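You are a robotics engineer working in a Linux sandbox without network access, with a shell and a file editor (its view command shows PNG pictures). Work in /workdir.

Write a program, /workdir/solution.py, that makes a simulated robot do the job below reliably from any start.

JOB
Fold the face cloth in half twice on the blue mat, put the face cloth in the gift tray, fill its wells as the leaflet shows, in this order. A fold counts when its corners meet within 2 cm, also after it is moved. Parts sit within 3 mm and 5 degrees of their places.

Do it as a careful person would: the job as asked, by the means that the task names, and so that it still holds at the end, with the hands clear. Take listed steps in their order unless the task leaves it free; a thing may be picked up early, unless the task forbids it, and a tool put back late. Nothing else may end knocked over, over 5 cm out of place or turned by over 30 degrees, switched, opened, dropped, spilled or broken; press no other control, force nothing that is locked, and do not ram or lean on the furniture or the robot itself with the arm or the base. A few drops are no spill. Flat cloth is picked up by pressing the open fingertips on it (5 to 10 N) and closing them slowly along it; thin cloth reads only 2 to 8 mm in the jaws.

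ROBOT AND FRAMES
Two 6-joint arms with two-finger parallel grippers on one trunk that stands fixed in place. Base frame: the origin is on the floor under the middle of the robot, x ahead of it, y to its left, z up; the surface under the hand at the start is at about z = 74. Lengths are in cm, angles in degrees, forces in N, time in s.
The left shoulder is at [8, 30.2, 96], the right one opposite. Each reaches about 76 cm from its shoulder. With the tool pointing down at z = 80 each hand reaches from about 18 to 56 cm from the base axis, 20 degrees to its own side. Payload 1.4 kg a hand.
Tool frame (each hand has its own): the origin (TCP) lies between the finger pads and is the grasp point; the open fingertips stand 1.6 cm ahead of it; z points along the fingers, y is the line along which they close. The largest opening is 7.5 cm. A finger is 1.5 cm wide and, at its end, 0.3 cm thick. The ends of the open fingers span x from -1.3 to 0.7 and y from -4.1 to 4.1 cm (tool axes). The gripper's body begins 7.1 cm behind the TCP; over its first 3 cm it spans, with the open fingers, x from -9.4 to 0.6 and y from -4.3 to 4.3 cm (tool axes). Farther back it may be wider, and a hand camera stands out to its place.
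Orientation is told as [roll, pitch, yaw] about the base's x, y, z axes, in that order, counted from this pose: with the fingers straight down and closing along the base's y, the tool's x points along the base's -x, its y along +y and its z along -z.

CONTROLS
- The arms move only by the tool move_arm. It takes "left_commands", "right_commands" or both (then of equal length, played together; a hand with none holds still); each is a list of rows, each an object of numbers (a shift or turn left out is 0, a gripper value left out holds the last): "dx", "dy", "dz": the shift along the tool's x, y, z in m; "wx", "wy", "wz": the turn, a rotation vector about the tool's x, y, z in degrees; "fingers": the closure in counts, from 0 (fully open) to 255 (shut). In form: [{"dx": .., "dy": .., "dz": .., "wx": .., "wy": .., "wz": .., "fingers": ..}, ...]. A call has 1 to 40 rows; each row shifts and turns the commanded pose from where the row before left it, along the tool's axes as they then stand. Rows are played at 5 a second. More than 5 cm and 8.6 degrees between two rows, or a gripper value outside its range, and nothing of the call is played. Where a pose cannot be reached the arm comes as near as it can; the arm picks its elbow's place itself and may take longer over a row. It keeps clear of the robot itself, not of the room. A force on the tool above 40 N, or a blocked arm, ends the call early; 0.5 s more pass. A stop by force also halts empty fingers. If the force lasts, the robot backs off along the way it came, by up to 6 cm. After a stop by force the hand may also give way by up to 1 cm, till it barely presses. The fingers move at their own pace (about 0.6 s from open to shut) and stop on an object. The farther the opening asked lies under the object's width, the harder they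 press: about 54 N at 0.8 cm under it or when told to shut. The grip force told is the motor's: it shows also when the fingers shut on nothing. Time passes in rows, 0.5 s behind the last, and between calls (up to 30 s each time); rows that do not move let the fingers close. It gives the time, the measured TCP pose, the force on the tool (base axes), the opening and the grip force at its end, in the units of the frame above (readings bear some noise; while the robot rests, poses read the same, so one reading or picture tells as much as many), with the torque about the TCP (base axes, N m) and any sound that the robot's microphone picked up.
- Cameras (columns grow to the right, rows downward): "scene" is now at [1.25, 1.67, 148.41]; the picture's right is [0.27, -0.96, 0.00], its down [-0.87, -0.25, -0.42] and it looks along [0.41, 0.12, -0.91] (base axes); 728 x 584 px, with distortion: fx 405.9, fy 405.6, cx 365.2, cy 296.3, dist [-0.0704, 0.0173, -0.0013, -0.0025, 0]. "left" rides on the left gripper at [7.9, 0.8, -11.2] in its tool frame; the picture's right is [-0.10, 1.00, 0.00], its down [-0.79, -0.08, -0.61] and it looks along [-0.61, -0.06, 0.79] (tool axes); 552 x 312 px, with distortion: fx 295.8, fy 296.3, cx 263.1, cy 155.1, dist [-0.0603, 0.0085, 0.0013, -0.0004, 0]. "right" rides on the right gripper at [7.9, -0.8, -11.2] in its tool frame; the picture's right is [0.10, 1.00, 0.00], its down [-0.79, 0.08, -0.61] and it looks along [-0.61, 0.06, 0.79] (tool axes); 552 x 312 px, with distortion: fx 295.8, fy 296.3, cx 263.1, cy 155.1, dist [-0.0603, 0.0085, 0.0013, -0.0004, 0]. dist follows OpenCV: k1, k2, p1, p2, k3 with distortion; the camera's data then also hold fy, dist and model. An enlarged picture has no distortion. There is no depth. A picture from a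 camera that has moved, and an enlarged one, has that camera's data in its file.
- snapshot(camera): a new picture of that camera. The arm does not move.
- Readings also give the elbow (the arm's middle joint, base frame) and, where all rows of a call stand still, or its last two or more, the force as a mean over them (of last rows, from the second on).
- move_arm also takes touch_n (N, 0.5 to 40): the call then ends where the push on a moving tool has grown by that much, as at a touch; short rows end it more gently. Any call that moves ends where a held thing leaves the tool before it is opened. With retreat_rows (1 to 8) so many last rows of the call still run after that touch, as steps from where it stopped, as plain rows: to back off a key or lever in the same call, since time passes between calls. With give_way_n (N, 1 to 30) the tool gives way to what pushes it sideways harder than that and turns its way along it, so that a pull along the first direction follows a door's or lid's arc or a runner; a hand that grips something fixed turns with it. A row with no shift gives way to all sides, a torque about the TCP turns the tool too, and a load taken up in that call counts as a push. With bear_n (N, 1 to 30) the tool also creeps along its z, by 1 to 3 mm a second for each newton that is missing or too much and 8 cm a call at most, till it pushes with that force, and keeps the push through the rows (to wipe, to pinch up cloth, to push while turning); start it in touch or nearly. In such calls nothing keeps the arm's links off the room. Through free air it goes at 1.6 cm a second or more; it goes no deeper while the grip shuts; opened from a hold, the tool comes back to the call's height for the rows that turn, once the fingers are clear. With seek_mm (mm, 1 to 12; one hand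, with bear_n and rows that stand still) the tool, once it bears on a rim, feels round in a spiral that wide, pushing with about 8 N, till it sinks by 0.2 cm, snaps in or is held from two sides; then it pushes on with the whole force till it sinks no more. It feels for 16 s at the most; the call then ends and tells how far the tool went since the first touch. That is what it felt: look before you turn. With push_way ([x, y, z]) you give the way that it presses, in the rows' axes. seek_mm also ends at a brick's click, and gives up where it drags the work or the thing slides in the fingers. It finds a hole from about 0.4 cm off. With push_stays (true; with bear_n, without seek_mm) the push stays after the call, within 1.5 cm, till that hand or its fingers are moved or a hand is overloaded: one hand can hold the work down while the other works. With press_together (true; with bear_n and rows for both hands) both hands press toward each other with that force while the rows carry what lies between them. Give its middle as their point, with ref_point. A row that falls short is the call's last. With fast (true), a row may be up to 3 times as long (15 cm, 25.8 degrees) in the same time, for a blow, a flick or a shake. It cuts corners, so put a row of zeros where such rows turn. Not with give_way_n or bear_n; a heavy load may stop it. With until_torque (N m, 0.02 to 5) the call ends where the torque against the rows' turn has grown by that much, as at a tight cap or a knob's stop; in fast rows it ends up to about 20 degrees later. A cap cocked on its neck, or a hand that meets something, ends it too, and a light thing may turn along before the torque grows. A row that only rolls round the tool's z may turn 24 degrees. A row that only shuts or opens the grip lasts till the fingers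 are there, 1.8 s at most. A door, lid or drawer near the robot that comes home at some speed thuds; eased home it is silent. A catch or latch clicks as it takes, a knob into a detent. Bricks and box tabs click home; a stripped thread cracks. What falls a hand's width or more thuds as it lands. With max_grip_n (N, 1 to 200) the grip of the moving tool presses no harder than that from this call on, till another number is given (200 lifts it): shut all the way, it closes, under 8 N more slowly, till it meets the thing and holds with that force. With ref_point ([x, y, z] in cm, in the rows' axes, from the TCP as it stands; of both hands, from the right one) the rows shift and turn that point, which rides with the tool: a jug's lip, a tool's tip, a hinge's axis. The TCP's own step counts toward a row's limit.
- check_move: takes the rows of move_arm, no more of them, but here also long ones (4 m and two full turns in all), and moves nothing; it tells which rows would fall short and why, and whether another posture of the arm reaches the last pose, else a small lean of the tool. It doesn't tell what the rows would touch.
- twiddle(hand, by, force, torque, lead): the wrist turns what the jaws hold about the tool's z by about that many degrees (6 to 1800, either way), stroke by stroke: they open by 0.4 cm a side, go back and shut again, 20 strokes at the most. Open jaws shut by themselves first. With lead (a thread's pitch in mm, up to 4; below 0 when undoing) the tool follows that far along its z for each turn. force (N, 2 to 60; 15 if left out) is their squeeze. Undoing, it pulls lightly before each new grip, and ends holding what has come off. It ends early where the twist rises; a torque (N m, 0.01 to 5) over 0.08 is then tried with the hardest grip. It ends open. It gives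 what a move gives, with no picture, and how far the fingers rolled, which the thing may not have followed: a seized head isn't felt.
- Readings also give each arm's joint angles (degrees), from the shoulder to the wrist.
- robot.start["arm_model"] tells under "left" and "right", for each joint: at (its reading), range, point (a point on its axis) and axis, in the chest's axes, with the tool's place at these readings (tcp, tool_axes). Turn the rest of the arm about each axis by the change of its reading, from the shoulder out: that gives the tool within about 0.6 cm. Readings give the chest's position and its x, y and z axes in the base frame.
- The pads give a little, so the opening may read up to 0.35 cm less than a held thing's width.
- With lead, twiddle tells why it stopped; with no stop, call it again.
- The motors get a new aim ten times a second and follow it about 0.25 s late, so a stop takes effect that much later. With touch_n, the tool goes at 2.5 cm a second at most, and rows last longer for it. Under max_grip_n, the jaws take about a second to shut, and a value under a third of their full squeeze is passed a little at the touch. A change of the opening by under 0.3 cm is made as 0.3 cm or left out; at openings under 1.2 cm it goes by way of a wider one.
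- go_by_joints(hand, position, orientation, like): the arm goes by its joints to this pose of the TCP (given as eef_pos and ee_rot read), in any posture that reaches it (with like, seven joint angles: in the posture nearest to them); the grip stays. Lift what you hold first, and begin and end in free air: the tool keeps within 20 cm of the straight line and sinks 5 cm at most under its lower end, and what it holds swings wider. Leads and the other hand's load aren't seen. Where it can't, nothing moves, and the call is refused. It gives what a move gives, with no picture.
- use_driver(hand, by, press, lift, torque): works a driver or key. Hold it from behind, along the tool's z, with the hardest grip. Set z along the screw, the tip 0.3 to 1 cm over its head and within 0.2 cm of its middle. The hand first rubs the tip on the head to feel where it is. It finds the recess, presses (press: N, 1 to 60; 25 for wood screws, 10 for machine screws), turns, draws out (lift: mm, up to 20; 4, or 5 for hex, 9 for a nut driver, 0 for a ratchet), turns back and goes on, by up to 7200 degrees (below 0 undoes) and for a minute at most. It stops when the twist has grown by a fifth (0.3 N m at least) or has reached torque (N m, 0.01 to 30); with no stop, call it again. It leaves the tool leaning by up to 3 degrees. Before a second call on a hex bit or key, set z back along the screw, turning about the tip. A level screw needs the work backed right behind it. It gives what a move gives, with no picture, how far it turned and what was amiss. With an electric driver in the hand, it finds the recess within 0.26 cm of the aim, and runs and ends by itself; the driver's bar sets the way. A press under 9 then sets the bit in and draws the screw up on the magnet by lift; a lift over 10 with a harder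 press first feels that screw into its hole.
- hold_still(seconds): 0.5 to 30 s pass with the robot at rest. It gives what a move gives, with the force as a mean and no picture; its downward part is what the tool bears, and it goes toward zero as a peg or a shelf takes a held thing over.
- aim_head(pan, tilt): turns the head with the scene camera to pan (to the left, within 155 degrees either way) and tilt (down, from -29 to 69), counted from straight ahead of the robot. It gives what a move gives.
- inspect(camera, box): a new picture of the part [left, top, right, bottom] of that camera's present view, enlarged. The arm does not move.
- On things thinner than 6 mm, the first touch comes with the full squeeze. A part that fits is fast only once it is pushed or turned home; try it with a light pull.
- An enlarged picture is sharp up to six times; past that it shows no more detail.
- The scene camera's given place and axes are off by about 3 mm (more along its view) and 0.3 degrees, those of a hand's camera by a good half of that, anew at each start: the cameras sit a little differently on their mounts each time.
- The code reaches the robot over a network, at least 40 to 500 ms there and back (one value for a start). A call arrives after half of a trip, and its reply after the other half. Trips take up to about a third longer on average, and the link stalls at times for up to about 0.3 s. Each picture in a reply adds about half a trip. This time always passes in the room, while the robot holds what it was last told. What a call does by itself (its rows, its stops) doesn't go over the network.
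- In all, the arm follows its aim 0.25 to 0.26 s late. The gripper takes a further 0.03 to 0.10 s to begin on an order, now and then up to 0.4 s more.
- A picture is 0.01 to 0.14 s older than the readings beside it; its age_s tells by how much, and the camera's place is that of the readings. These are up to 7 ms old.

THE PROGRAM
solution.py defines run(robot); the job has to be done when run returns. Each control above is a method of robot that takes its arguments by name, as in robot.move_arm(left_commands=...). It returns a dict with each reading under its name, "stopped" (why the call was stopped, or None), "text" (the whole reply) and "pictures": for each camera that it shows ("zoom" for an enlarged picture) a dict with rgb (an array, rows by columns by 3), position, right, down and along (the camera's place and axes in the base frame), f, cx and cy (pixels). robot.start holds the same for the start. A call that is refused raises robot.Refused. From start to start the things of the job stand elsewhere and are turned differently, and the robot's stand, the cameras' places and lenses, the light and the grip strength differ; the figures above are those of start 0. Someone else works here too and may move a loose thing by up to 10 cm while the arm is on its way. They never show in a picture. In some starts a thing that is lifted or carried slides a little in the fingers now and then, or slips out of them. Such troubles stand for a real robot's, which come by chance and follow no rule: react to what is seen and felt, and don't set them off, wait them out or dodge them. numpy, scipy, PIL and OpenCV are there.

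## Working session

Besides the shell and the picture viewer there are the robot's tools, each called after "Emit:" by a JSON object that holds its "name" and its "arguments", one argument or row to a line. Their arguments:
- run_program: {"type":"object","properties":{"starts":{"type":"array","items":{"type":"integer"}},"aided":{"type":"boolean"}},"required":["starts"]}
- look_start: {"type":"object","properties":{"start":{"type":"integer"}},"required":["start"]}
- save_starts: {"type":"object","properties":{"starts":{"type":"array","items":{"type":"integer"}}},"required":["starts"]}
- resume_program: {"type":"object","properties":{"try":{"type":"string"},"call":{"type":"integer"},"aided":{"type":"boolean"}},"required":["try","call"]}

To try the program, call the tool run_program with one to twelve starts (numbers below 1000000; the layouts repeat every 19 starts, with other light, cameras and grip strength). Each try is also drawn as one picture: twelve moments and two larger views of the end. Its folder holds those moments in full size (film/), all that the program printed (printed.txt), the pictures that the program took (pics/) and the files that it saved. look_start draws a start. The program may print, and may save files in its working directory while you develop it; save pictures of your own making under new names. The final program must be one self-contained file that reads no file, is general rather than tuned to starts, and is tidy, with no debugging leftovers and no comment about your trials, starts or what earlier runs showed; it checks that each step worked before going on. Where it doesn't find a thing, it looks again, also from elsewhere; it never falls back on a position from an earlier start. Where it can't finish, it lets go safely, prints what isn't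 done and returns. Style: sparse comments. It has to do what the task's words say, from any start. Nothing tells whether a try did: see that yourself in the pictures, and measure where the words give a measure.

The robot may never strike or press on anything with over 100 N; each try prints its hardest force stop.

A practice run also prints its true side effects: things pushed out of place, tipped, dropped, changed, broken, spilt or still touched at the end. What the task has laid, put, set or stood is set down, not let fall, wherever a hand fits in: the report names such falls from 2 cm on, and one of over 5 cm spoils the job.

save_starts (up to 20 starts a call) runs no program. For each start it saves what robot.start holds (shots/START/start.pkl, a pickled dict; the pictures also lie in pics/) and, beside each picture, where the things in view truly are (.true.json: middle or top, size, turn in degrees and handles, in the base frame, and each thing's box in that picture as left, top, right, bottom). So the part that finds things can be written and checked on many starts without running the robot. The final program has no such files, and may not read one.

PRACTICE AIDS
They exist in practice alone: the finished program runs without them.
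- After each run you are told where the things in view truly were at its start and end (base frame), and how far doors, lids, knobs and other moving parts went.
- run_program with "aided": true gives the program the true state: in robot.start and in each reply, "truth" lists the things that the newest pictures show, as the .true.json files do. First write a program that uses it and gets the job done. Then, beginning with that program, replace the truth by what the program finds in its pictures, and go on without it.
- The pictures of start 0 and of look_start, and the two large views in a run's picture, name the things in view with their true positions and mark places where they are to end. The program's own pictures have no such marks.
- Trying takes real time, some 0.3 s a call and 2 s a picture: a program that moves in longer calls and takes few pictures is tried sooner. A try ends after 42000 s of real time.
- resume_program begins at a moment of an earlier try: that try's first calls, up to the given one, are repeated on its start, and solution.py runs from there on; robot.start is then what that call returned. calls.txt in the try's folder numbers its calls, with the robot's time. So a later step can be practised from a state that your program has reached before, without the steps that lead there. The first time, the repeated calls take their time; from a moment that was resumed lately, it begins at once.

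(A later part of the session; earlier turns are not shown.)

```bash
cd /workdir && wc -l src/*.py && cat src/k_pack.py
```

```text
   136 src/a_geom.py
    86 src/b_kin.py
   187 src/c_motion.py
   223 src/d_wood.py
    50 src/e_colour.py
   271 src/f_goods.py
   117 src/g_clothsee.py
    77 src/h_room.py
   253 src/i_worker.py
   453 src/j_cloth.py
   339 src/k_pack.py
    17 src/z_run.py
  2209 total


PAD = np.array([-0.3, 0.0, 0.9])
YAWS = np.arange(0.0, 360.0, 15.0)


def turns_left(R):
    """By how many quarter turns a good with these axes is from standing upright."""
    return int(round(1 - R[2, 2]))


class Grip:
    """The fingers on a good that lies level with these axes; p and R are the good's pose in the tool's axes."""

    def __init__(self, good, axes, yaw, lean):
        self.good, self.yaw, self.lean = good, yaw, lean
        self.R = grip_axes(yaw, lean).T @ axes
        self.p = PAD - self.R[:, 2] * good.handle * (turns_left(axes) < 2)
        self.width = good.extent(self.R[1])
        self.opening = min(self.width + 1.8, 7.5)
        self.cost = abs(lean - 10) / 100 + self.width / 20

    @property
    def points(self):
        return self.good.corners @ self.R.T + self.p

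    def tool(self, p, R):
        """The tool's pose when the good has this one."""
        R = R @ self.R.T
        return p - R @ self.p, R

    def leans(self):
        """The leans at which the good can be set down, each with its axes there at no yaw."""
        leans = [lean for lean in self.lean + np.array([0, -90, 90]) if abs(lean) < 65]
        return [(lean, self.good.levelled(grip_axes(0, lean) @ self.R)) for lean in leans]


def grips_on(good, axes):
    upright = abs(axes[2, 2]) > 0.9
    yaws = YAWS if good.round and upright else heading(axes[:, 0 if upright else 2]) + 90 * np.arange(4)
    grips = [Grip(good, axes, yaw, lean) for yaw in yaws for lean in (range(-20, 41, 10) if upright else range(-45, 51, 5))]
    return [grip for grip in grips if grip.width < 6.8 and (good.name != 'brush' or abs(grip.R[1, 2]) < 0.5 or not upright)]


class Planner:
    """Chooses a good's next move: into its well, or to a spot on the mat from which it gets nearer to that."""
    ENOUGH = 0.25

    def __init__(self, worker, good, failed=()):
        self.worker, self.room, self.good, self.failed, self.known = worker, worker.room, good, failed, {}
        spots = at(grid(np.arange(max(26, worker.mat_front + 6), 49, 3.0), np.arange(-12, 46, 3.0)), MAT_Z)
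        gaps = self.room.gap(spots[:, None], but=[good.name], far=9.0)
        costs = dist(spots[:, :2], (34, 8)) / 40 - gaps / 6
        chosen = np.argsort(costs)[:36]
        chosen = chosen[gaps[chosen] > min(5.5, gaps.max() - 0.5)]
        self.spots, self.costs = spots[chosen], (costs[chosen] - costs.min()) / 2

    def ease(self, hand, p, R, opening, back):
        return np.minimum(*(self.room.ease(hand, q, R, opening, [self.good.name]) for q in (p, p + back))).clip(max=1.0)

    def at_pick(self, hand, grips, found):
        p, R = map(np.array, zip(*(grip.tool(found.p, found.R) for grip in grips)))
        ease = np.zeros(len(grips))
        for opening in {grip.opening for grip in grips}:
            some = np.array([grip.opening == opening for grip in grips])
            ease[some] = self.ease(hand, p[some] + UP * 0.2, R[some], opening, -Packer.HOVER * R[some, :, 2])
        return ease - abs(R[:, 2, 1]) / 2

    def on_mat(self, hand, grip, lean, axes):
        """For each spot and yaw of the tool, how well the good is set down or picked up there."""
        height = self.good.extent(axes[2]) / 2 - (grip_axes(0, lean) @ grip.p)[2]
        key = hand, lean, round(height, 1)
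            p, R = np.repeat(self.spots + UP * height, len(YAWS), 0), np.tile(grip_axes(YAWS, lean), (len(self.spots), 1, 1))
            self.known[key] = self.ease(hand, p + UP * 0.2, R, 7.0, -Packer.HOVER * R[..., 2]).reshape(-1, len(YAWS))

    def at_well(self, hand, grip):
        """How well the good goes into its well in this grip, and its best axes there."""
        seat, axes = seated(self.good, self.worker.tray), grip.leans()[0][1]
        yaws = YAWS if self.good.round else heading(seat.R[:, 0]) - heading(axes[:, 0]) + np.array([0, 180])
        key = hand, grip.lean, grip.width, self.good.round or round(yaws[0]) % 360
            p, R = grip.tool(seat.p, turn(UP, yaws) @ axes)
            ease = np.minimum(self.ease(hand, p + UP * 0.7, R, grip.width + 0.8, 3.5 * UP) + 0.3, hand.margin(p, R) / 8)
            self.known[key] = ease.clip(max=1.0) + np.minimum(hand.margin(p, R), 40) / 400 - 0.1
        return self.known[key].max(), turn(UP, yaws[self.known[key].argmax()]) @ axes

    def onward(self, axes):
        """For each spot and each turn of the good there, how well its next step forward can be done."""
        key = tuple((axes[:, 2] if self.good.round else axes.ravel()).round().astype(int))
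            best = np.full((len(self.spots), len(YAWS)), -1.0)
            for hand, grip in product(self.worker.hands, grips_on(self.good, axes)):
                goals = [self.on_mat(hand, grip, *down).max() for down in grip.leans() if turns_left(down[1]) < turns_left(axes)]
                goal = self.at_well(hand, grip)[0] if turns_left(axes) == 0 else max(goals, default=0)
                if goal > 0:
                    here = np.roll(self.on_mat(hand, grip, grip.lean, axes), -round(grip.yaw / 15), 1)
                    best = np.maximum(best, np.minimum(here, goal) - grip.cost / 2)
            self.known[key] = best

    def moves(self, hand, grip, pick, direct):
        """Where the good can go in this grip: value, fit, hand, grip, place and axes; no place means its well."""
        turns = turns_left(grip.leans()[0][1])
        if direct and turns == 0:
            ease, axes = self.at_well(hand, grip)
            fit = min(pick, ease)
            yield fit + 0.1 * (pick + ease) + 3 * (fit > 2 * self.ENOUGH) - grip.cost, fit, hand, grip, None, axes
        for lean, axes in grip.leans():
            if turns_left(axes) <= turns:
                fit = np.minimum(pick, self.on_mat(hand, grip, lean, axes))
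                value = fit + np.minimum(self.onward(axes), 0.8) - self.costs[:, None] - abs(wrap(YAWS - grip.yaw)) / 900 - grip.cost - 1
                value += (fit > self.ENOUGH) * (turns - turns_left(axes)) * 1.5
                i, j = np.unravel_index(value.argmax(), value.shape)
                yield value[i, j], fit[i, j], hand, grip, self.spots[i] + UP * self.good.extent(axes[2]) / 2, turn(UP, YAWS[j]) @ axes

    def choose(self, moves):
        def worth(move):
            value, _, hand, grip = move[:4]
            return value - 0.3 * sum(hand is h and grip.width == g.width and abs(grip.lean - g.lean) <= 10 for h, g in self.failed)
        moves = [move for move in moves if move[1] > 0.05]
        if not moves:
            raise Mishap('the %s is out of reach' % self.good.name)
        self.best = max(moves, key=worth)
        return self.best[2:]

    def plan(self, found):
        level = self.good.levelled(found.R)
        grips, flat = grips_on(self.good, level), tilt_of(found.R @ level.T) < 6
        return self.choose(move for hand in self.worker.hands for grip, pick in zip(grips, self.at_pick(hand, grips, found))
                           if pick > 0 for move in self.moves(hand, grip, pick, flat))


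class Packer:
    """Takes the goods to their wells."""
    HOVER = 6.0
    ASIDE = {'left': (15, 30, 88.5), 'right': (-25, 30, 88.5)}
    DEPTH = Tray.FOAM - Tray.FLOOR
    FEELERS = ((0, 0), (0.3, 180), (0.3, 0), (0.25, 90), (0.25, -90))

    def __init__(self, worker):
        self.worker, self.room, self.failed = worker, worker.room, []

    def pick(self, hand, grip, found):
        w = self.worker
        p, R = grip.tool(found.p, found.R)
        w.jaws([hand], grip.opening)
        w.travel(hand, p - R[:, 2] * self.HOVER, R)
        seen = found
        for back, reach, blurs in ((3.5, 0.5, COARSE), (1.8, 0.2, ())):
            view, before = w.snap(hand), seen
            sight = Sight(view, w.mat, found.p, w.fingers_in(view, hand))
            seen = free_fit(sight, before, np.eye(3), np.array([reach, reach, 0.05, 1, 1, 2]), blurs + FINE)
            self.note('pick', hand, view, seen, before)
            if seen.score < 0.5 or dist(seen.p, before.p) > 3 * reach:
                raise Mishap('the %s is not where it was' % found.good.name)
            p = grip.tool(seen.p, found.R)[0]
            w.go(hand, p - R[:, 2] * back, R, step=2)
            w.settle([hand], 0.15, 1)
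        w.go(hand, p, step=1)
        w.settle([hand], 0.15, 2)
        w.jaws([hand], 0, max_grip_n=30 if found.good.round else 48)
        if abs(hand.opening + 0.1 - grip.width) > 0.5:
            raise Mishap('the fingers did not close on the %s' % found.good.name)
        grip.p = grip.p + hand.R.T @ (p - hand.p) * [1, 0, 1]
        hand.load = grip
        w.lose(found.good, p)

    def note(self, *a):
        pass

    def feel(self, hand, view):
        """Finds how the good sits in the fingers."""
        w, grip = self.worker, hand.load
        held = Found(grip.good, hand.p + hand.R @ grip.p, hand.R @ grip.R)
        sight = Sight(view, w.mat, held.p, w.fingers_in(view, hand))
        seen = free_fit(sight, held, hand.R, np.array([0.15, 0.08, 0.25, 0.2, 0.4, 0.3]), FINE)
        self.note('feel', hand, view, seen, held)
        grip.p, grip.R = hand.R.T @ (seen.p - hand.p), hand.R.T @ seen.R
        return seen

    def bear(self, hand, force, rows, **options):
        self.worker.stay(hand, rows, bear_n=force, push_way=(hand.R.T @ -UP).tolist(), **options)

    def release(self, hand, spare):
        w, width = self.worker, hand.load.width
        w.jaws([hand], min(width + spare, 7.5))
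        hand.load = None
        hand.resync()
        w.go(hand, hand.p - unit(hand.R[:, 2] - UP) * self.HOVER, step=2)

    def set_down(self, hand, p, R):
        w, grip = self.worker, hand.load
        w.travel(hand, *grip.tool(p + UP * 1.5, R))
        self.feel(hand, w.snap(hand))
        w.go(hand, *grip.tool(p + UP * 0.4, R), step=1)
        w.settle([hand], 0.2, 1)
        self.bear(hand, 4, 6)
        found = Found(grip.good, at(hand.p + hand.R @ grip.p, p[2]), R)
        self.release(hand, 1.8)
        w.place(found)

    def sight_well(self, hand, R):
        """Brings the good over its well; gives the tool's pose with the good seated, as the hand's camera sees both."""
        w, grip = self.worker, hand.load
        seat, drift = seated(grip.good, w.tray).p, np.zeros(6)
        w.travel(hand, *grip.tool(seat + UP * (self.DEPTH + 2.8), R))
        for prior, height in (((0.6, 0.4), 1.4), ((0.25, 0.15), 0.6)):
            view = w.snap(hand)
            held = self.feel(hand, view)
            hidden = cover(view.shifted(drift), w.others(grip.good) + w.cloth_solid(w.tray), 4)
            hidden |= w.fingers_in(view, hand) | cover(view, [held.solid()], 2)
            placed = place_camera(view.shifted(drift), w.tray, hidden, prior)
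            if placed is None:
                raise Mishap('the tray is not where it was')
            drift = drift + placed[0]
            back = from_rotvec(-drift[:3])
            goal = Found(grip.good, view.pos + back @ (seat - view.pos - drift[3:]), back @ R)
            self.note('well', hand, view, goal, held)
            p, axes = grip.tool(goal.p, goal.R)
            self.lower(hand, p + UP * (self.DEPTH + height), axes)
        return p, axes

    def lower(self, hand, p, R):
        """The joints' friction acts alike only on the way down, so each correction comes from above."""
        hand.resync()
        self.worker.move({hand: [(p + UP * 0.7, R), (p, R)]}, step=0.5)
        if dist(hand.p, p) > 1.5:
            raise Mishap('the well is out of reach')

    def try_well(self, hand, p, R):
        """Lets the good down at this pose of the tool; whether it went in."""
        for _ in range(4):
            if dist(hand.p[:2], p[:2]) < 0.08 and hand.p[2] > p[2] + self.DEPTH + 0.2:
                break
            self.lower(hand, p + UP * (self.DEPTH + 0.6), R)
        self.bear(hand, 5, 8)
        return hand.p[2] < p[2] + 0.6 * self.DEPTH

    def insert(self, hand, R):
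        w, good = self.worker, hand.load.good
        p, R = self.sight_well(hand, R)
        ahead = heading(-R[:, 0])
        if not any(self.try_well(hand, p + way(ahead + angle) * shift, R) for shift, angle in self.FEELERS):
            raise Mishap('the %s did not go into its well' % good.name)
        self.release(hand, 0.8)

    def check_seated(self, good):
        """Looks whether the good stands in its well; if not, it counts as loose again."""
        w, seat = self.worker, seated(good, self.worker.tray)
        nearer = [solid for solid in w.others(good) if dist(solid.mean(0), w.view.pos) < dist(seat.p, w.view.pos)]
        sight = w.sight(w.zoom(w.view, seat.solid(), 12), seat.p, nearer + w.cloth_solid(w.tray), MAT_Z + Tray.FOAM)
        inside = free_fit(sight, seat, seat.R, np.array([0.1, 0.1, 0.03, 0.5, 0.5, 1.5]), FINE)
        amiss = free_fit(sight, seat, seat.R, np.array([0.5, 0.5, 0.5, 8, 8, 8]), COARSE + FINE)
        self.note('seat', None, sight.view, inside, amiss)
        w.packed = [other for other in w.packed if other is not good]
        if inside.score < max(0.7, amiss.score - 0.15):
            w.lose(good, seat.p)
            raise Mishap('the %s does not sit in its well' % good.name)
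        w.packed.append(good)
        w.place(seat)

    def onward(self, hand, direct):
        planner = Planner(self.worker, hand.load.good)
        return planner.choose(planner.moves(hand, hand.load, 1.0, direct))[2:]

    def deliver(self, hand, p, R):
        w, grip = self.worker, hand.load
        if p is not None:
            self.set_down(hand, p, R)
            return w.park(hand)
        self.failed.append((hand, grip))
        self.insert(hand, R)
        w.park(hand)
        w.find_tray()
        self.check_seated(grip.good)

    def step(self, good):
        """Makes the good's next move. One that did not go in is set down for a new grip, unless the tray was moved."""
        w = self.worker
        for hand in w.hands:
            if hand.load:
                return self.deliver(hand, *self.onward(hand, w.tray_moved()))
        w.survey()
        if good.name not in w.found:
            raise Mishap('the %s is not to be seen' % good.name)
        found = w.close_look(w.found[good.name])
        if dist(found.p, seated(good, w.tray).p) < 0.4 and tilt_of(found.R) < 8:
            return w.packed.append(good)
        try:
            hand, grip, p, R = Planner(w, good, self.failed).plan(found)
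            self.failed.append((hand, grip))
            self.pick(hand, grip, found)
            self.failed.pop()
        except Mishap:
            w.doubt(found)
            raise
        self.deliver(hand, p, R)

    def back_off(self):
        """Gets the hands out of the way after a mishap; a good that is still held goes aside, out of the tray's sight line."""
        w = self.worker
        for hand in w.hands:
            hand.resync()
            if hand.load and hand.opening > hand.load.width - 0.6:
                w.go(hand, hand.p + UP * 3)
                w.travel(hand, *hand.kin.pose(np.r_[self.ASIDE[hand.name], hand.kin.polar(hand.p, hand.R)[3:]]))
            elif not w.parked(hand):
                if hand.load:
                    w.lose(hand.load.good, hand.p)
                hand.load = None
                w.jaws([hand], min(7.5, hand.opening + 1.5), may_stop=True)
                w.go(hand, hand.p - unit(hand.R[:, 2] - UP) * self.HOVER, step=2, may_stop=True)
                w.park(hand)

    def pack(self, good):
        self.failed = []
        persist(lambda: self.step(good), self.back_off, lambda: good in self.worker.packed, 14)

    def fill_wells(self):
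        """Packs the goods in order, and looks at them all once more at the end."""
        w = self.worker
        for _ in range(3):
            for good in w.goods:
                if good not in w.packed:
                    self.pack(good)
            for good in w.goods[:-1]:
                with suppress(Mishap):
                    self.check_seated(good)
            if len(w.packed) == len(w.goods):
                return
        raise Mishap('the goods do not stay in their wells')

    def put_away(self):
        """Sets a good that is still held down on the mat."""
        for hand in self.worker.hands:
            if hand.load:
                self.set_down(hand, *self.onward(hand, False))
```

```bash
cd /workdir && cat src/i_worker.py src/z_run.py
```

```text
class Worker(Body):
    """The robot at the table: what it has seen there, and its ways between the things."""
    PARKED = {'left': (102, 33, 99, 0, 0, 0), 'right': (-35, 24, 98, 0, 0, 0)}
    GAZES = ((24, 58), (50, 62), (-8, 62))

    def __init__(self, robot):
        super().__init__(robot)
        self.room = Room()
        self.gaze = self.view = self.mat = self.mat_front = self.mat_area = self.back = None
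        self.tray = self.board = self.ground = None
        self.goods, self.found, self.packed, self.cloth_packed = make_goods(), {}, [], False
        self.doubts, self.trail = [], 52

    def raised(self, hand, pose, z):
        """That pose, lifted to at least z and drawn in as far as the arm needs for it."""
        polar = hand.kin.polar(*pose)
        if polar[2] >= z:
            return pose
        x = grid(np.arange(0, 12, 1.5), np.arange(0, 31, 10))
        x = x[np.argsort(x[:, 0] + x[:, 1] / 5)]
        polar[2] = z
        p, R = hand.kin.pose(polar - x[:, :1] * [0, 1, 0, 0, 0, 0] - x[:, 1:] * [0, 0, 0, 0, 0, 1])
        best = np.minimum(hand.margin(p, R), 2.5).argmax()
        return p[best], R[best]

    def route(self, hand, p, R):
        """The way up, and the way round and down to this pose, as low as it can be."""
        hand.resync()
        load, enough, bulges = (None, 1.5, (0,)) if hand.load is None else (hand.load.points, 1.1, (0, 5, -5, 10, -10, 15, -15))
        for z, bulge in product(np.arange(MAT_Z + 3, MAT_Z + 27, 1.5 if load is None else 0.8), bulges):
            start, goal = self.raised(hand, hand.aim, z), self.raised(hand, (p, R), z)
            poses = hand.kin.arc(start, goal, 48, bulge)
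            if bulge and hand.margin(*poses)[4:-4].min() < 3:
                continue
            gaps = self.room.clearance(hand, *poses, hand.opening, (), load)
            if gaps.min() > enough or gaps.min() > min(gaps[0], gaps[-1]) - 0.2 and z > MAT_Z + 12:
                break
        else:
            bulge = 0
        count = 1 + int(max(dist(start[0], goal[0]) / 6 + abs(bulge) / 2, np.linalg.norm(to_rotvec(start[1].T @ goal[1])) / 22,
                            abs(hand.kin.polar(*start)[3] - hand.kin.polar(*goal)[3]) / 22))
        onward = list(zip(*hand.kin.arc(start, goal, count, bulge))) + [(p, R)] * int(goal[0][2] > p[2] + 0.01)
        return [start] * (start is not hand.aim), onward

    def travel(self, hand, p, R):
        up, onward = self.route(hand, p, R)
        if up:
            self.move({hand: up})
            self.settle([hand], 0.4, 1)
        self.move({hand: onward}, step=4.3 if hand.load is None else 3.1)

    def parked(self, hand):
        return dist(hand.p, hand.kin.pose(self.PARKED[hand.name])[0]) < 3

    def park(self, *hands):
        paths = {hand: sum(self.route(hand, *hand.kin.pose(self.PARKED[hand.name])), [])
                 for hand in hands or self.hands if not self.parked(hand)}
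        if paths:
            length = max(map(len, paths.values()))
            self.move({hand: path + path[-1:] * (length - len(path)) for hand, path in paths.items()})

    def turn_head(self, gaze):
        if gaze != self.gaze:
            self.robot.aim_head(pan=gaze[0], tilt=gaze[1])
            self.gaze, self.view = gaze, self.snap()

    def find_mat(self):
        self.turn_head(self.GAZES[0])
        self.mat = mat_colour(self.view, cover(self.view, [at(rectangle((18, 35), (42, 20)), MAT_Z)]))
        blue = colour_shares(self.view, self.mat)['mat']
        strip = grid(np.arange(20.5, 40, 0.25), np.arange(-5, 45, 1.0), [MAT_Z]).reshape(-1, 50, 3)
        rows = sample(blue, self.view.project(strip)).mean(1)
        self.mat_front = strip[np.argmax(rows > 0.6 * rows.max()), 0, 0]
        patches = ndi.label(ndi.binary_opening(blue > 0.5, iterations=2))[0]
        largest = patches == 1 + np.bincount(patches.ravel(), minlength=2)[1:].argmax()
        self.mat_area = outline_round(self.view.on_level(np.argwhere(largest)[::7, ::-1], MAT_Z))

    def spot_wooden(self, kind, known, hiding=()):
        """The tray or the board, where it was known to be or elsewhere in view; None if it is not made out."""
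        for thing, enough in [(copy.copy(known), 0.6)] * (known is not None) + [(None, 0.5)]:
            if thing is None:
                view = self.snap()
                thing = search_wooden(view, kind, self.robot_in(view) | cover(view, hiding), known)
            view = self.zoom(self.view, thing.box(), 10)
            hidden = self.robot_in(view) | cover(view, list(hiding) + (self.contents(thing) if kind is Tray else []))
            if fit_wooden(view, thing, (10, 6, 4, 3, 2), hidden) > enough:
                return thing

    def find_wooden(self, kind, known):
        for gaze in self.GAZES:
            self.turn_head(gaze)
            thing = self.spot_wooden(kind, known)
            if thing:
                break
        self.turn_head(self.GAZES[0])
        if not thing:
            raise Mishap('the %s is not to be seen' % kind.__name__.lower())
        return thing

    def find_tray(self):
        self.note_tray(self.find_wooden(Tray, self.tray))

    def tray_moved(self, hiding=()):
        """Looks, as far as the arms and these solids let it be seen, whether the tray is still in its place."""
        tray = self.spot_wooden(Tray, self.tray, hiding)
        if tray and dist(tray.box(), self.tray.box()).max() > 0.7:
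            self.hold_still(2)
            self.note_tray(self.spot_wooden(Tray, tray, hiding) or tray)
            return True
        return False

    def note_tray(self, tray):
        self.tray = tray
        self.room.put('tray', tray.solids())
        self.room.put('cloth', self.cloth_solid(tray))
        for good in self.packed:
            self.place(seated(good, tray))
        self.back = max(59.0, tray.box()[:, 0].max() + 2)
        self.room.put('leaflet', [at(rectangle((15, 45), (self.back + 15 + step / 3, 10)), MAT_Z + step + 6) for step in range(0, 25, 6)])

    def cloth_solid(self, tray):
        return [tray.world(grid((-14.7, 1.7), (-8.2, 8.2), (0.5, 4.0)))] * self.cloth_packed

    def contents(self, tray):
        return self.cloth_solid(tray) + [seated(good, tray).solid() for good in self.packed]

    def place(self, found):
        self.found[found.good.name] = found
        self.room.put(found.good.name, [found.solid()])

    def lose(self, good, near):
        """Forgets where a good is; the search for it begins near there."""
        self.found.pop(good.name, None)
        self.room.put(good.name, [])
        self.trail = near[1]

    def doubt(self, found):
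        self.doubts.append(found)
        self.lose(found.good, found.p)

    def others(self, good):
        return [found.solid() for found in self.found.values() if found.good is not good]

    def sight(self, view, near, hiding=(), floor=0.0):
        return Sight(view, self.mat, near, self.robot_in(view) | cover(view, hiding), floor)

    def follow_goods(self):
        """Fits the loose goods anew where they were, and forgets those that have gone."""
        known = [found for found in self.found.values() if found.good not in self.packed]
        if known:
            points = np.vstack([found.solid() for found in known])
            sight = self.sight(self.zoom(self.view, points, 12), points.mean(0))
        for before in known:
            found = refit(sight, before, self.ground, (0.3, 0.3, 3, 3, 3), (0.2, 0.15, 0.1, 0.08, 0.08))
            self.place(found)
            if found.score < max(0.7, 0.8 * before.score):
                self.lose(found.good, found.p)

    def search(self, goods, area, hiding=()):
        """The likeliest poses of these goods in that part of the table."""
        view = self.zoom(self.view, [at(area, MAT_Z), at(area, MAT_Z + 6)])
        sight = self.sight(view, at(area.mean(0), MAT_Z), self.others(None) + list(hiding))
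        return [found for found in (seek_good(sight, good, self.ground, area) for good in goods) if found]

    def seek_goods(self):
        """Searches the mat, part by part, and then the tray for the goods whose places are not known."""
        def lost():
            return [good for good in self.goods if good.name not in self.found]
        strips = [(self.trail, 0.0)] + [(y, 0.1) for y in (52, 14, -22) if abs(y - self.trail) > 8]
        parts = [(rectangle((23, 26), (37, y)), [self.tray.box()], odds) for y, odds in strips] + [(self.tray.box()[:4, :2], [], 0.2)]
        options = []
        for gaze, (area, hiding, odds) in product(self.GAZES, parts):
            if not lost():
                break
            self.turn_head(gaze)
            for found in self.search(lost(), area, hiding):
                doubts = sum(doubt.good is found.good and dist(doubt.p, found.p) < 2.5 for doubt in self.doubts)
                options.append((found.score - odds - 0.12 * doubts, found))
            enough = 1.03 if hiding else 0.8 if gaze != self.GAZES[-1] else 0.5
            for worth, found in sorted(options, key=lambda option: -option[0]):
                if worth > enough and found.good in lost():
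                    self.place(found)
        self.turn_head(self.GAZES[0])

    def close_look(self, found):
        """The good's pose from an enlarged picture, whichever way up it lies."""
        sight, good = self.sight(self.zoom(self.view, found.solid(), 12), found.p), found.good
        other = seek_good(sight, good, self.ground, circle(4, found.p[:2]))
        fits = [refit(sight, one, self.ground, (0.2, 0.2, 3, 6, 6), FINE) for one in (found, other) if one]
        self.place(fits[-1] if fits[-1].score > fits[0].score + 0.04 else fits[0])
        return self.found[good.name]

    def survey(self):
        self.find_tray()
        self.board = self.find_wooden(Board, self.board)
        self.room.put('board', [self.board.box()])
        self.ground = Ground(self.board, self.tray, self.cloth_packed)
        self.follow_goods()
        self.seek_goods()

    def fingers_in(self, view, hand):
        return cover(view, [solid @ hand.R.T + hand.p for solid in finger_solids(hand.opening)], 4)

    def robot_in(self, view):
        """A mask of the arms and their stand in a picture of the scene camera."""
        cube, solids = grid((-1, 1), (-1, 1), (-1, 1)), [STAND]
        for hand in self.hands:
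            joints = hand.kin.chain(hand.p, hand.R)[1][1:5]
            solids += [np.vstack([a + 4.5 * cube, b + 4.5 * cube]) for a, b in zip(joints, joints[1:])]
            parts = finger_solids(hand.opening) + [CAMERA + 2 * cube, hand.kin.wrist + UP * 3 + 4.5 * cube]
            parts += [] if hand.load is None else [hand.load.points]
            solids += [part @ hand.R.T + hand.p for part in parts]
        return cover(view, solids, 2)

    def view_tray(self, hand):
        """Looks at the tray with the wrist turned three ways, and more if a look fails."""
        x = grid(np.arange(-180, 180, 15), np.arange(-10, 41, 10), (-20, 0, 20), (22, 26, 30, 34), (2, 8))
        R = grip_axes(*x[:, :3].T)
        gaze = R @ unit([-0.55, 0, 0.84])
        p = self.tray.world(x[:, 4:] * [1, 0, 0]) - gaze * x[:, 3:4] - R @ CAMERA
        fit = np.nonzero((p[:, 2] > MAT_Z + 9) & (self.room.ease(hand, p, R, 7.5) > 1.9))[0]
        roll = hand.kin.chain(p[fit], R[fit])[0][:, 5]
        cost = x[fit, 3] / 8 + 3 * gaze[fit, 2] + abs(x[fit, 2]) / 60 - x[fit, 4] / 12
        for tried, wanted in enumerate((-70, 0, 70, 35, -35)):
            if len(hand.looks) >= 3 or tried - len(hand.looks) > 1 or not len(fit):
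                break
            best = fit[np.argmin(cost + abs(roll - wanted) / 20)]
            self.travel(hand, p[best], R[best])
            view = self.snap(hand)
            placed = place_camera(view, self.tray, self.fingers_in(view, hand), (6.0, 2.0) if len(hand.looks) < 2 else (2.0, 0.7))
            if placed:
                hand.learn(view.shifted(placed[0]), placed[1])
        self.park(hand)

    def calibrate(self, hand):
        """Learns an arm's errors; looks taken while the tray was moved are thrown away."""
        for _ in range(3):
            before = self.tray.box()
            self.view_tray(hand)
            self.find_tray()
            if dist(before, self.tray.box()).max() < 0.4 and len(hand.looks) > 1:
                return
            hand.forget()
        raise Mishap('the %s camera does not make out the tray' % hand.name)

    def get_ready(self):
        self.park()
        self.find_mat()
        self.survey()
        for hand in self.hands:
            self.calibrate(hand)


def run(robot):
    worker = Worker(robot)
    folder, packer = Folder(worker), Packer(worker)
    try:
        worker.get_ready()
        folder.fold_and_pack()
        packer.fill_wells()
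        print('The cloth is folded and in the tray, and the wells are filled.')
    except (Mishap, robot.Refused) as mishap:
        left = ['first fold', 'second fold', 'cloth into the tray'][folder.done:]
        left += ['%s into its well' % good.name for good in worker.goods if good not in worker.packed]
        print('Stopped, as %s. Not done: %s.' % (mishap, ', '.join(left)))
        for tidy in (packer.put_away, packer.back_off):
            with suppress(Mishap, robot.Refused):
                tidy()
```

```bash
cd /workdir && cat src/f_goods.py
```

```text
COARSE, FINE = (0.35, 0.3), (0.2, 0.15, 0.12, 0.1, 0.08, 0.06, 0.06, 0.05)


class Good:
    """A thing to be packed: its edges and the colours of its skin, about its middle, with z up."""

    def __init__(self, name, size, handle, cue, rests):
        self.name, self.size, self.handle, self.cue = name, np.array(size, float), handle, cue
        self.round = size[0] == size[1]
        self.rests = [from_rotvec(r) for r in rests]
        self.edges, self.skin = [], []

    def rim(self, radius, z, below, above):
        """A ring between two faces, each given by the slope of its normal."""
        for a in np.linspace(0, 360, int(14 * radius), endpoint=False):
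            normals = [way(a) * np.cos(np.radians(s)) + UP * np.sin(np.radians(s)) for s in (below, above)]
            self.edges.append((way(a) * radius + UP * z, way(a + 90), *normals, np.zeros(3)))

    def barrel(self, radius, low, high, colours):
        for a in range(0, 360, 15):
            for z in np.linspace(low, high, int((high - low) / 0.6) + 2)[1:-1]:
                self.edges.append((way(a) * radius + UP * z, UP, way(a - 7.5), way(a + 7.5), np.ones(3)))
                if a % 30 == 0:
                    self.skin.append((way(a) * radius + UP * z, way(a), colours))

    def disc(self, radius, z, colours):
        for p in np.vstack([circle(0.8 * radius, n=12), circle(0.4 * radius, n=6)]):
            self.skin.append((at(p, z), UP * np.sign(z), colours))

    def line(self, a, b, one, other):
        a, b = np.array(a, float), np.array(b, float)
        n = int(dist(a, b) / 0.5)
        self.edges += [(a + (b - a) * (i + 0.5) / n, unit(b - a), one, other, np.zeros(3)) for i in range(n)]

    def block(self, half, lift, colours):
        axes, half = np.eye(3), np.array(half, float)
        for i in range(3):
            u, v, w = (axes[(i + k) % 3] for k in range(3))
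            for s in (-1, 1):
                for t in (-1, 1):
                    mid = (s * v + t * w) * half + UP * lift
                    self.line(mid - u * (half - 0.2), mid + u * (half - 0.2), s * v, t * w)
                for a in np.linspace(-1, 1, int(half @ v / 0.45) + 1):
                    for b in np.linspace(-1, 1, int(half @ w / 0.45) + 1):
                        p = s * u * half + (a * v + b * w) * (half - 0.4) + UP * lift
                        self.skin.append((p, s * u, colours(p, s * u)))

    def done(self):
        self.points, self.tangents, self.one, self.other, smooth = np.array(self.edges, np.float32).swapaxes(0, 1)
        self.smooth = smooth[:, 0] > 0
        self.spots, self.normals = (np.array([s[k] for s in self.skin], np.float32) for k in (0, 1))
        self.paints = {c: np.array([s[2] == c for s in self.skin]) for c in {s[2] for s in self.skin} if c}
        self.hull = np.vstack([self.points[~self.smooth], self.spots])
        self.corners = self.hull[np.unique((self.hull @ grid(*[(-1, -0.4, 0, 0.4, 1)] * 3).T).argmax(0))]
        return self

    def extent(self, direction):
        """Its size along one of its own axes, or across a round one."""
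        return self.size[np.argmax(np.abs(direction))]

    def levelled(self, R):
        """The nearest axes with which it lies still on a level top."""
        up = R[:, np.argmax(abs(R[2]))]
        if self.round:
            up = R[:, 2] if abs(R[2, 2]) > 0.7 else unit(UP - R[:, 2] * R[2, 2])
        up = up * np.sign(up[2])
        return turn(np.cross(up, UP), np.degrees(np.arccos(min(up[2], 1)))) @ R


def make_goods():
    """The goods, in the leaflet's order."""
    upright, on_side, over = (0, 0, 0), (90, 0, 0), (180, 0, 0)
    tin = Good('tin', (4.6, 4.6, 2.8), 0.85, 'white cream', (upright, on_side, over))
    tin.rim(2.21, 1.37, 0, 90), tin.rim(2.18, -1.37, -90, 0)
    tin.barrel(2.21, -1.4, 1.4, ''), tin.disc(2.1, 1.4, 'white cream'), tin.disc(2.1, -1.4, '')

    fizzer = Good('fizzer', (3.8, 3.8, 3.2), 0.65, 'cyan', (upright, on_side))
    fizzer.rim(1.83, 1.11, 0, 80), fizzer.rim(1.84, -1.54, -90, 0)
    fizzer.barrel(1.85, -1.6, 1.2, 'cyan'), fizzer.disc(1.6, 1.45, 'cyan white'), fizzer.disc(1.7, -1.6, 'cyan white')

    bottle = Good('bottle', (3.2, 3.2, 7.6), 0.0, 'amber', (upright, on_side))
    bottle.rim(1.56, -3.75, -90, 0), bottle.rim(1.56, 1.12, 0, 25), bottle.rim(0.96, 3.77, 0, 90), bottle.rim(0.96, 2.28, 0, 0)
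    bottle.barrel(1.57, -3.8, 1.2, 'amber cream'), bottle.barrel(0.94, 2.3, 3.8, 'black')
    bottle.disc(0.95, 3.8, 'black'), bottle.disc(1.5, -3.8, 'amber')
    bottle.skin += [(way(a) * 1.45 + UP * z, way(a) + 0.4 * UP, 'amber') for a in range(0, 360, 20) for z in (0.8, 1.3)]

    soap = Good('soap', (6.4, 2.4, 4.6), 0.8, 'purple', (upright, on_side, (0, 90, 0)))
    soap.block((3.14, 1.14, 2.22), 0, lambda p, n: 'cream white' if abs(p[0]) < 1.7 else 'purple')
    for x in (-1.77, 1.77):
        for s in (-1, 1):
            soap.line((x, s * 1.2, -2.2), (x, s * 1.2, 2.2), [0, s, 0], [0, s, 0])
            soap.line((x, -1.1, s * 2.3), (x, 1.1, s * 2.3), s * UP, s * UP)

    brush = Good('brush', (7.2, 2.6, 3.5), 0.3, 'bristles', (upright, on_side, over))
    brush.block((3.5, 1.25, 1.06), -0.58, lambda p, n: '' if n[2] > 0 else 'brown wood')
    brush.skin += [((0.745 * i, 0.72 * j, 1.75), UP, 'tips') for i in range(-4, 5) for j in (-1, 0, 1)]
    brush.skin += [((0.75 * i, 0.6 * j, 1.2), unit([0, j, 0.3]), 'bristles') for i in range(-4, 5) for j in (-1, 1)]
    return [g.done() for g in (tin, fizzer, bottle, brush, soap)]


class Sight:
    """A picture made ready for matching the goods; nothing shows below the floor."""

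    def __init__(self, view, mat, near, hidden=None, floor=0.0, sharpest=22.0):
        scale = view.f[0] / dist(view.pos, near)
        self.view = view.scaled(min(1.0, sharpest / scale))
        self.scale = min(scale, sharpest)
        self.open = np.ones((self.view.h, self.view.w), np.float32)
        if hidden is not None:
            self.open -= cv2.resize(hidden, (self.view.w, self.view.h), interpolation=cv2.INTER_NEAREST)
        self.open[[0, -1]] = self.open[:, [0, -1]] = 0
        self.floor = floor
        self.maps = colour_shares(self.view, mat)
        light = cv2.GaussianBlur(np.log(self.view.rgb.astype(np.float32) + 25), (0, 0), 0.9)
        gy, gx = np.gradient(light, axis=(0, 1))
        power = (gx * gx + gy * gy).sum(-1) + 0.035 ** 2
        self.maps['slant'] = np.dstack([(gx * gx - gy * gy).sum(-1) / power, 2 * (gx * gy).sum(-1) / power])
        grey = light.mean(-1)
        spots = self.soften(grey, 0.1) - self.soften(grey, 0.35)
        dots = self.soften(grey, 0.14) - self.soften(grey, 0.3)
        dots /= np.maximum(ndi.maximum_filter(dots, 1 + 2 * int(0.25 * self.scale)), 0.06)
        self.maps['tips'] = (dots * abs(dots)).clip(-0.5) * np.minimum(1, self.get('white cream', 0) + 0.3)
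        self.maps['bristles'] = np.clip(self.soften(np.minimum(abs(spots), 0.15), 0.4) / 0.1, 0, 1) ** 2

    def soften(self, image, blur):
        return cv2.GaussianBlur(image, (0, 0), max(0.3, blur * self.scale))

    def get(self, names, blur):
        if (names, blur) not in self.maps:
            image = sum(self.maps[n] for n in names.split())
            if names == 'tips':
                image = ndi.maximum_filter(image, 1 + 2 * int(2.2 * blur * self.scale))
            image = self.soften(image, blur)
            self.maps[names, blur] = image * np.hypot(1, 0.75 * blur * self.scale) if names == 'slant' else np.minimum(image, 1)
        return self.maps[names, blur]

    def score(self, good, places, axes, blur):
        """How well the edges and the colours agree, for each of these poses."""
        axes, places = np.asarray(axes, np.float32), np.asarray(places, np.float32)[:, None]
        eye = (self.view.pos.astype(np.float32) - places) @ axes
        back = axes.swapaxes(1, 2)
        a, b = (((eye - good.points) * n).sum(-1) > 0 for n in (good.one, good.other))
        points, spots = good.points @ back + places, good.spots @ back + places
        px = self.view.project(points)
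        t = self.view.project(points + 0.1 * good.tangents @ back) - px
        weight = np.where(good.smooth, a ^ b, a | b) * sample(self.open, px) * (points[..., 2] > self.floor)
        slant = sample(self.get('slant', blur), px)
        agree = -(slant[..., 0] * (t[..., 0] ** 2 - t[..., 1] ** 2) + slant[..., 1] * 2 * t[..., 0] * t[..., 1])
        agree = np.tanh(1.5 * agree / ((t * t).sum(-1) + 0.1))
        edges = (agree * weight).sum(1) / (weight.sum(1) + 3)
        px = self.view.project(spots)
        facing = np.clip(((eye - good.spots) * good.normals).sum(-1) / np.linalg.norm(eye, axis=-1), 0, 0.5)
        facing, total, count = facing * sample(self.open, px) * (spots[..., 2] > self.floor), 0, 0
        for paint, which in good.paints.items():
            seen = facing[:, which].sum(1) + 1.5
            share, shown = (sample(self.get(paint, blur / 2), px[:, which]) * facing[:, which]).sum(1) / seen, 1 - 1.5 / seen
            total, count = total + share, count + shown
            if paint == 'tips':
                edges += 0.8 * (share - 0.5 * shown)
        return edges + 0.6 * (total + 0.05) / (count + 0.2)


def climb(score, x, spread, blurs, count=160):
    """Finds the best x nearby: random trials, drawn ever closer round the best ones."""
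    dice, x, spread = np.random.default_rng(0), np.array(x, float), np.array(spread, float)
    shape = np.diag(spread ** 2)
    for blur in blurs:
        trials = np.vstack([x, dice.multivariate_normal(x, shape, count)])
        best = trials[np.argsort(-score(trials, blur))[:count // 8]]
        weights = np.linspace(1, 0.2, len(best))
        shape = 0.3 * shape + 0.7 * np.cov((best - x).T, aweights=weights) + 0.25 * np.outer(best[0] - x, best[0] - x)
        x = np.average(best, 0, weights)
    return x, float(score(x[None], blurs[-1])[0])


class Found:
    """A good as it was seen."""

    def __init__(self, good, p, R, score=0.0):
        self.good, self.p, self.R, self.score = good, p, R, score

    def solid(self):
        return self.good.hull @ self.R.T + self.p


def seated(good, tray):
    return Found(good, tray.well(good.name) + UP * good.size[2] / 2, turn(UP, tray.pose[2] + 90))


def free_fit(sight, found, axes, spread, blurs):
    """The pose nearby that fits best, shifted along and turned about these axes by about that spread."""
    def poses(x):
        x = x * spread
        return found.p + x[:, :3] @ axes.T, from_rotvec(x[:, 3:] @ axes.T) @ found.R

    def score(x, blur):
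        return sight.score(found.good, *poses(x), blur) - 0.01 * (np.sqrt(1 + dot(x, x)) - 1)
    x, value = climb(score, np.zeros(6), np.ones(6), blurs)
    return Found(found.good, *(a[0] for a in poses(x[None])), value)


class Ground:
    """How high above the mat the things are on which a good may lie."""
    CELL, LOW = 0.1, np.array([0.0, -70.0])

    def __init__(self, board, tray, cloth_packed):
        compartment = tray.HEIGHT + 0.4 if cloth_packed else tray.FLOOR
        parts = [(board, board.OUTLINE, board.HEIGHT), (tray, tray.OUTLINE, tray.HEIGHT), (tray, tray.INLAY, tray.FOAM),
                 (tray, rectangle((9.5, 9.5), tray.COMPARTMENT[:2]), compartment)]
        self.exact = np.zeros((1700, 900), np.float32)
        for thing, outline, height in parts + [(tray, well, tray.FLOOR) for well in tray.WELLS.values()]:
            cv2.fillConvexPoly(self.exact, self.cells(thing.world(at(outline, 0))), height)
        self.least, self.most = cv2.erode(self.exact, np.ones((7, 7))), cv2.dilate(self.exact, np.ones((7, 7)))

    def cells(self, points):
        return np.round((points[..., :2] - self.LOW) / self.CELL).clip(0, [899, 1699]).astype(np.int32)

    def under(self, points, heights):
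        cells = self.cells(points)
        return heights[cells[..., 1], cells[..., 0]]

    def rest(self, good, rest, x):
        """Poses from rows of (x, y, yaw, two tilts), let down on the ground, and how unlikely each is."""
        places, axes, tilt = at(x[:, :2], MAT_Z), from_rotvec(x[:, 2:3] * UP) @ rest, at(x[:, 3:], 0)
        low = self.under(places, self.least)
        uneven = self.under(good.hull @ axes.swapaxes(1, 2) + places[:, None], self.most).max(1) > low
        axes = from_rotvec(tilt * uneven[:, None]) @ axes
        hull = good.hull @ axes.swapaxes(1, 2)
        heights = self.under(hull + places[:, None], self.exact)
        on_low = low - hull[..., 2].min(1)
        on_high = np.where(heights > low[:, None], heights - hull[..., 2], 0).max(1)
        gap = np.minimum(abs(on_low - on_high), np.linalg.norm(tilt, axis=1) / 10 + (on_high > on_low))
        gap *= uneven & (self.under(places, self.most) == low)
        places[:, 2] += np.maximum(on_low, on_high)
        return places, axes, 0.08 * gap + (1e-3 if good.round else 3e-3) * np.linalg.norm(tilt, axis=1)


def settle_fit(sight, good, rest, x, ground, spread, blurs):
    def score(x, blur):
        places, axes, odd = ground.rest(good, rest, x)
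        return sight.score(good, places, axes, blur) - odd - 0.06 * (rest[2, 2] < 0.9)
    x, value = climb(score, x, spread, blurs)
    places, axes, _ = ground.rest(good, rest, x[None])
    return Found(good, places[0], axes[0], value)


def refit(sight, found, ground, spread, blurs):
    rest = found.good.levelled(found.R)
    return settle_fit(sight, found.good, rest, np.r_[found.p[:2], 0, to_rotvec(found.R @ rest.T)[:2]], ground, spread, blurs)


def seek_good(sight, good, ground, area):
    """The likeliest pose of a good within that outline."""
    cue = sight.get(good.cue, 0.9) - 0.7 * sight.get(good.cue, 3.0)
    rows, cols = np.nonzero((cue == ndi.maximum_filter(cue, int(3 * sight.scale))) & (cue > 0.03) & (sight.open > 0))
    peaks = sight.view.on_level(np.c_[cols, rows], MAT_Z + 2.8)[np.argsort(-cue[rows, cols])]
    seeds, steps = [], np.arange(-1.8, 1.9, 0.6)
    for peak in peaks[outside_by(area, peaks) < 0][:5]:
        for k, rest in enumerate(good.rests):
            upright = abs(rest[2, 2]) > 0.9
            yaws = [0] if good.round and upright else np.arange(0, 180 if good.name == 'soap' or upright else 360, 15)
            x = grid(peak[0] + steps, peak[1] + steps, yaws, [0], [0])
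            value = sight.score(good, *ground.rest(good, rest, x)[:2], 0.3)
            seeds.append((value.max(), k, x[value.argmax()]))
    seeds.sort(key=lambda seed: -seed[0])
    seeds = [seed for seed in seeds if seed[1] == 0][:2] + [seed for seed in seeds if seed[1] > 0][:3]
    found = [settle_fit(sight, good, good.rests[k], x, ground, (0.4, 0.4, 7, 10, 10), (0.25, 0.2, 0.15, 0.12, 0.08, 0.08))
             for _, k, x in seeds]
    return max(found, key=lambda one: one.score, default=None)
```

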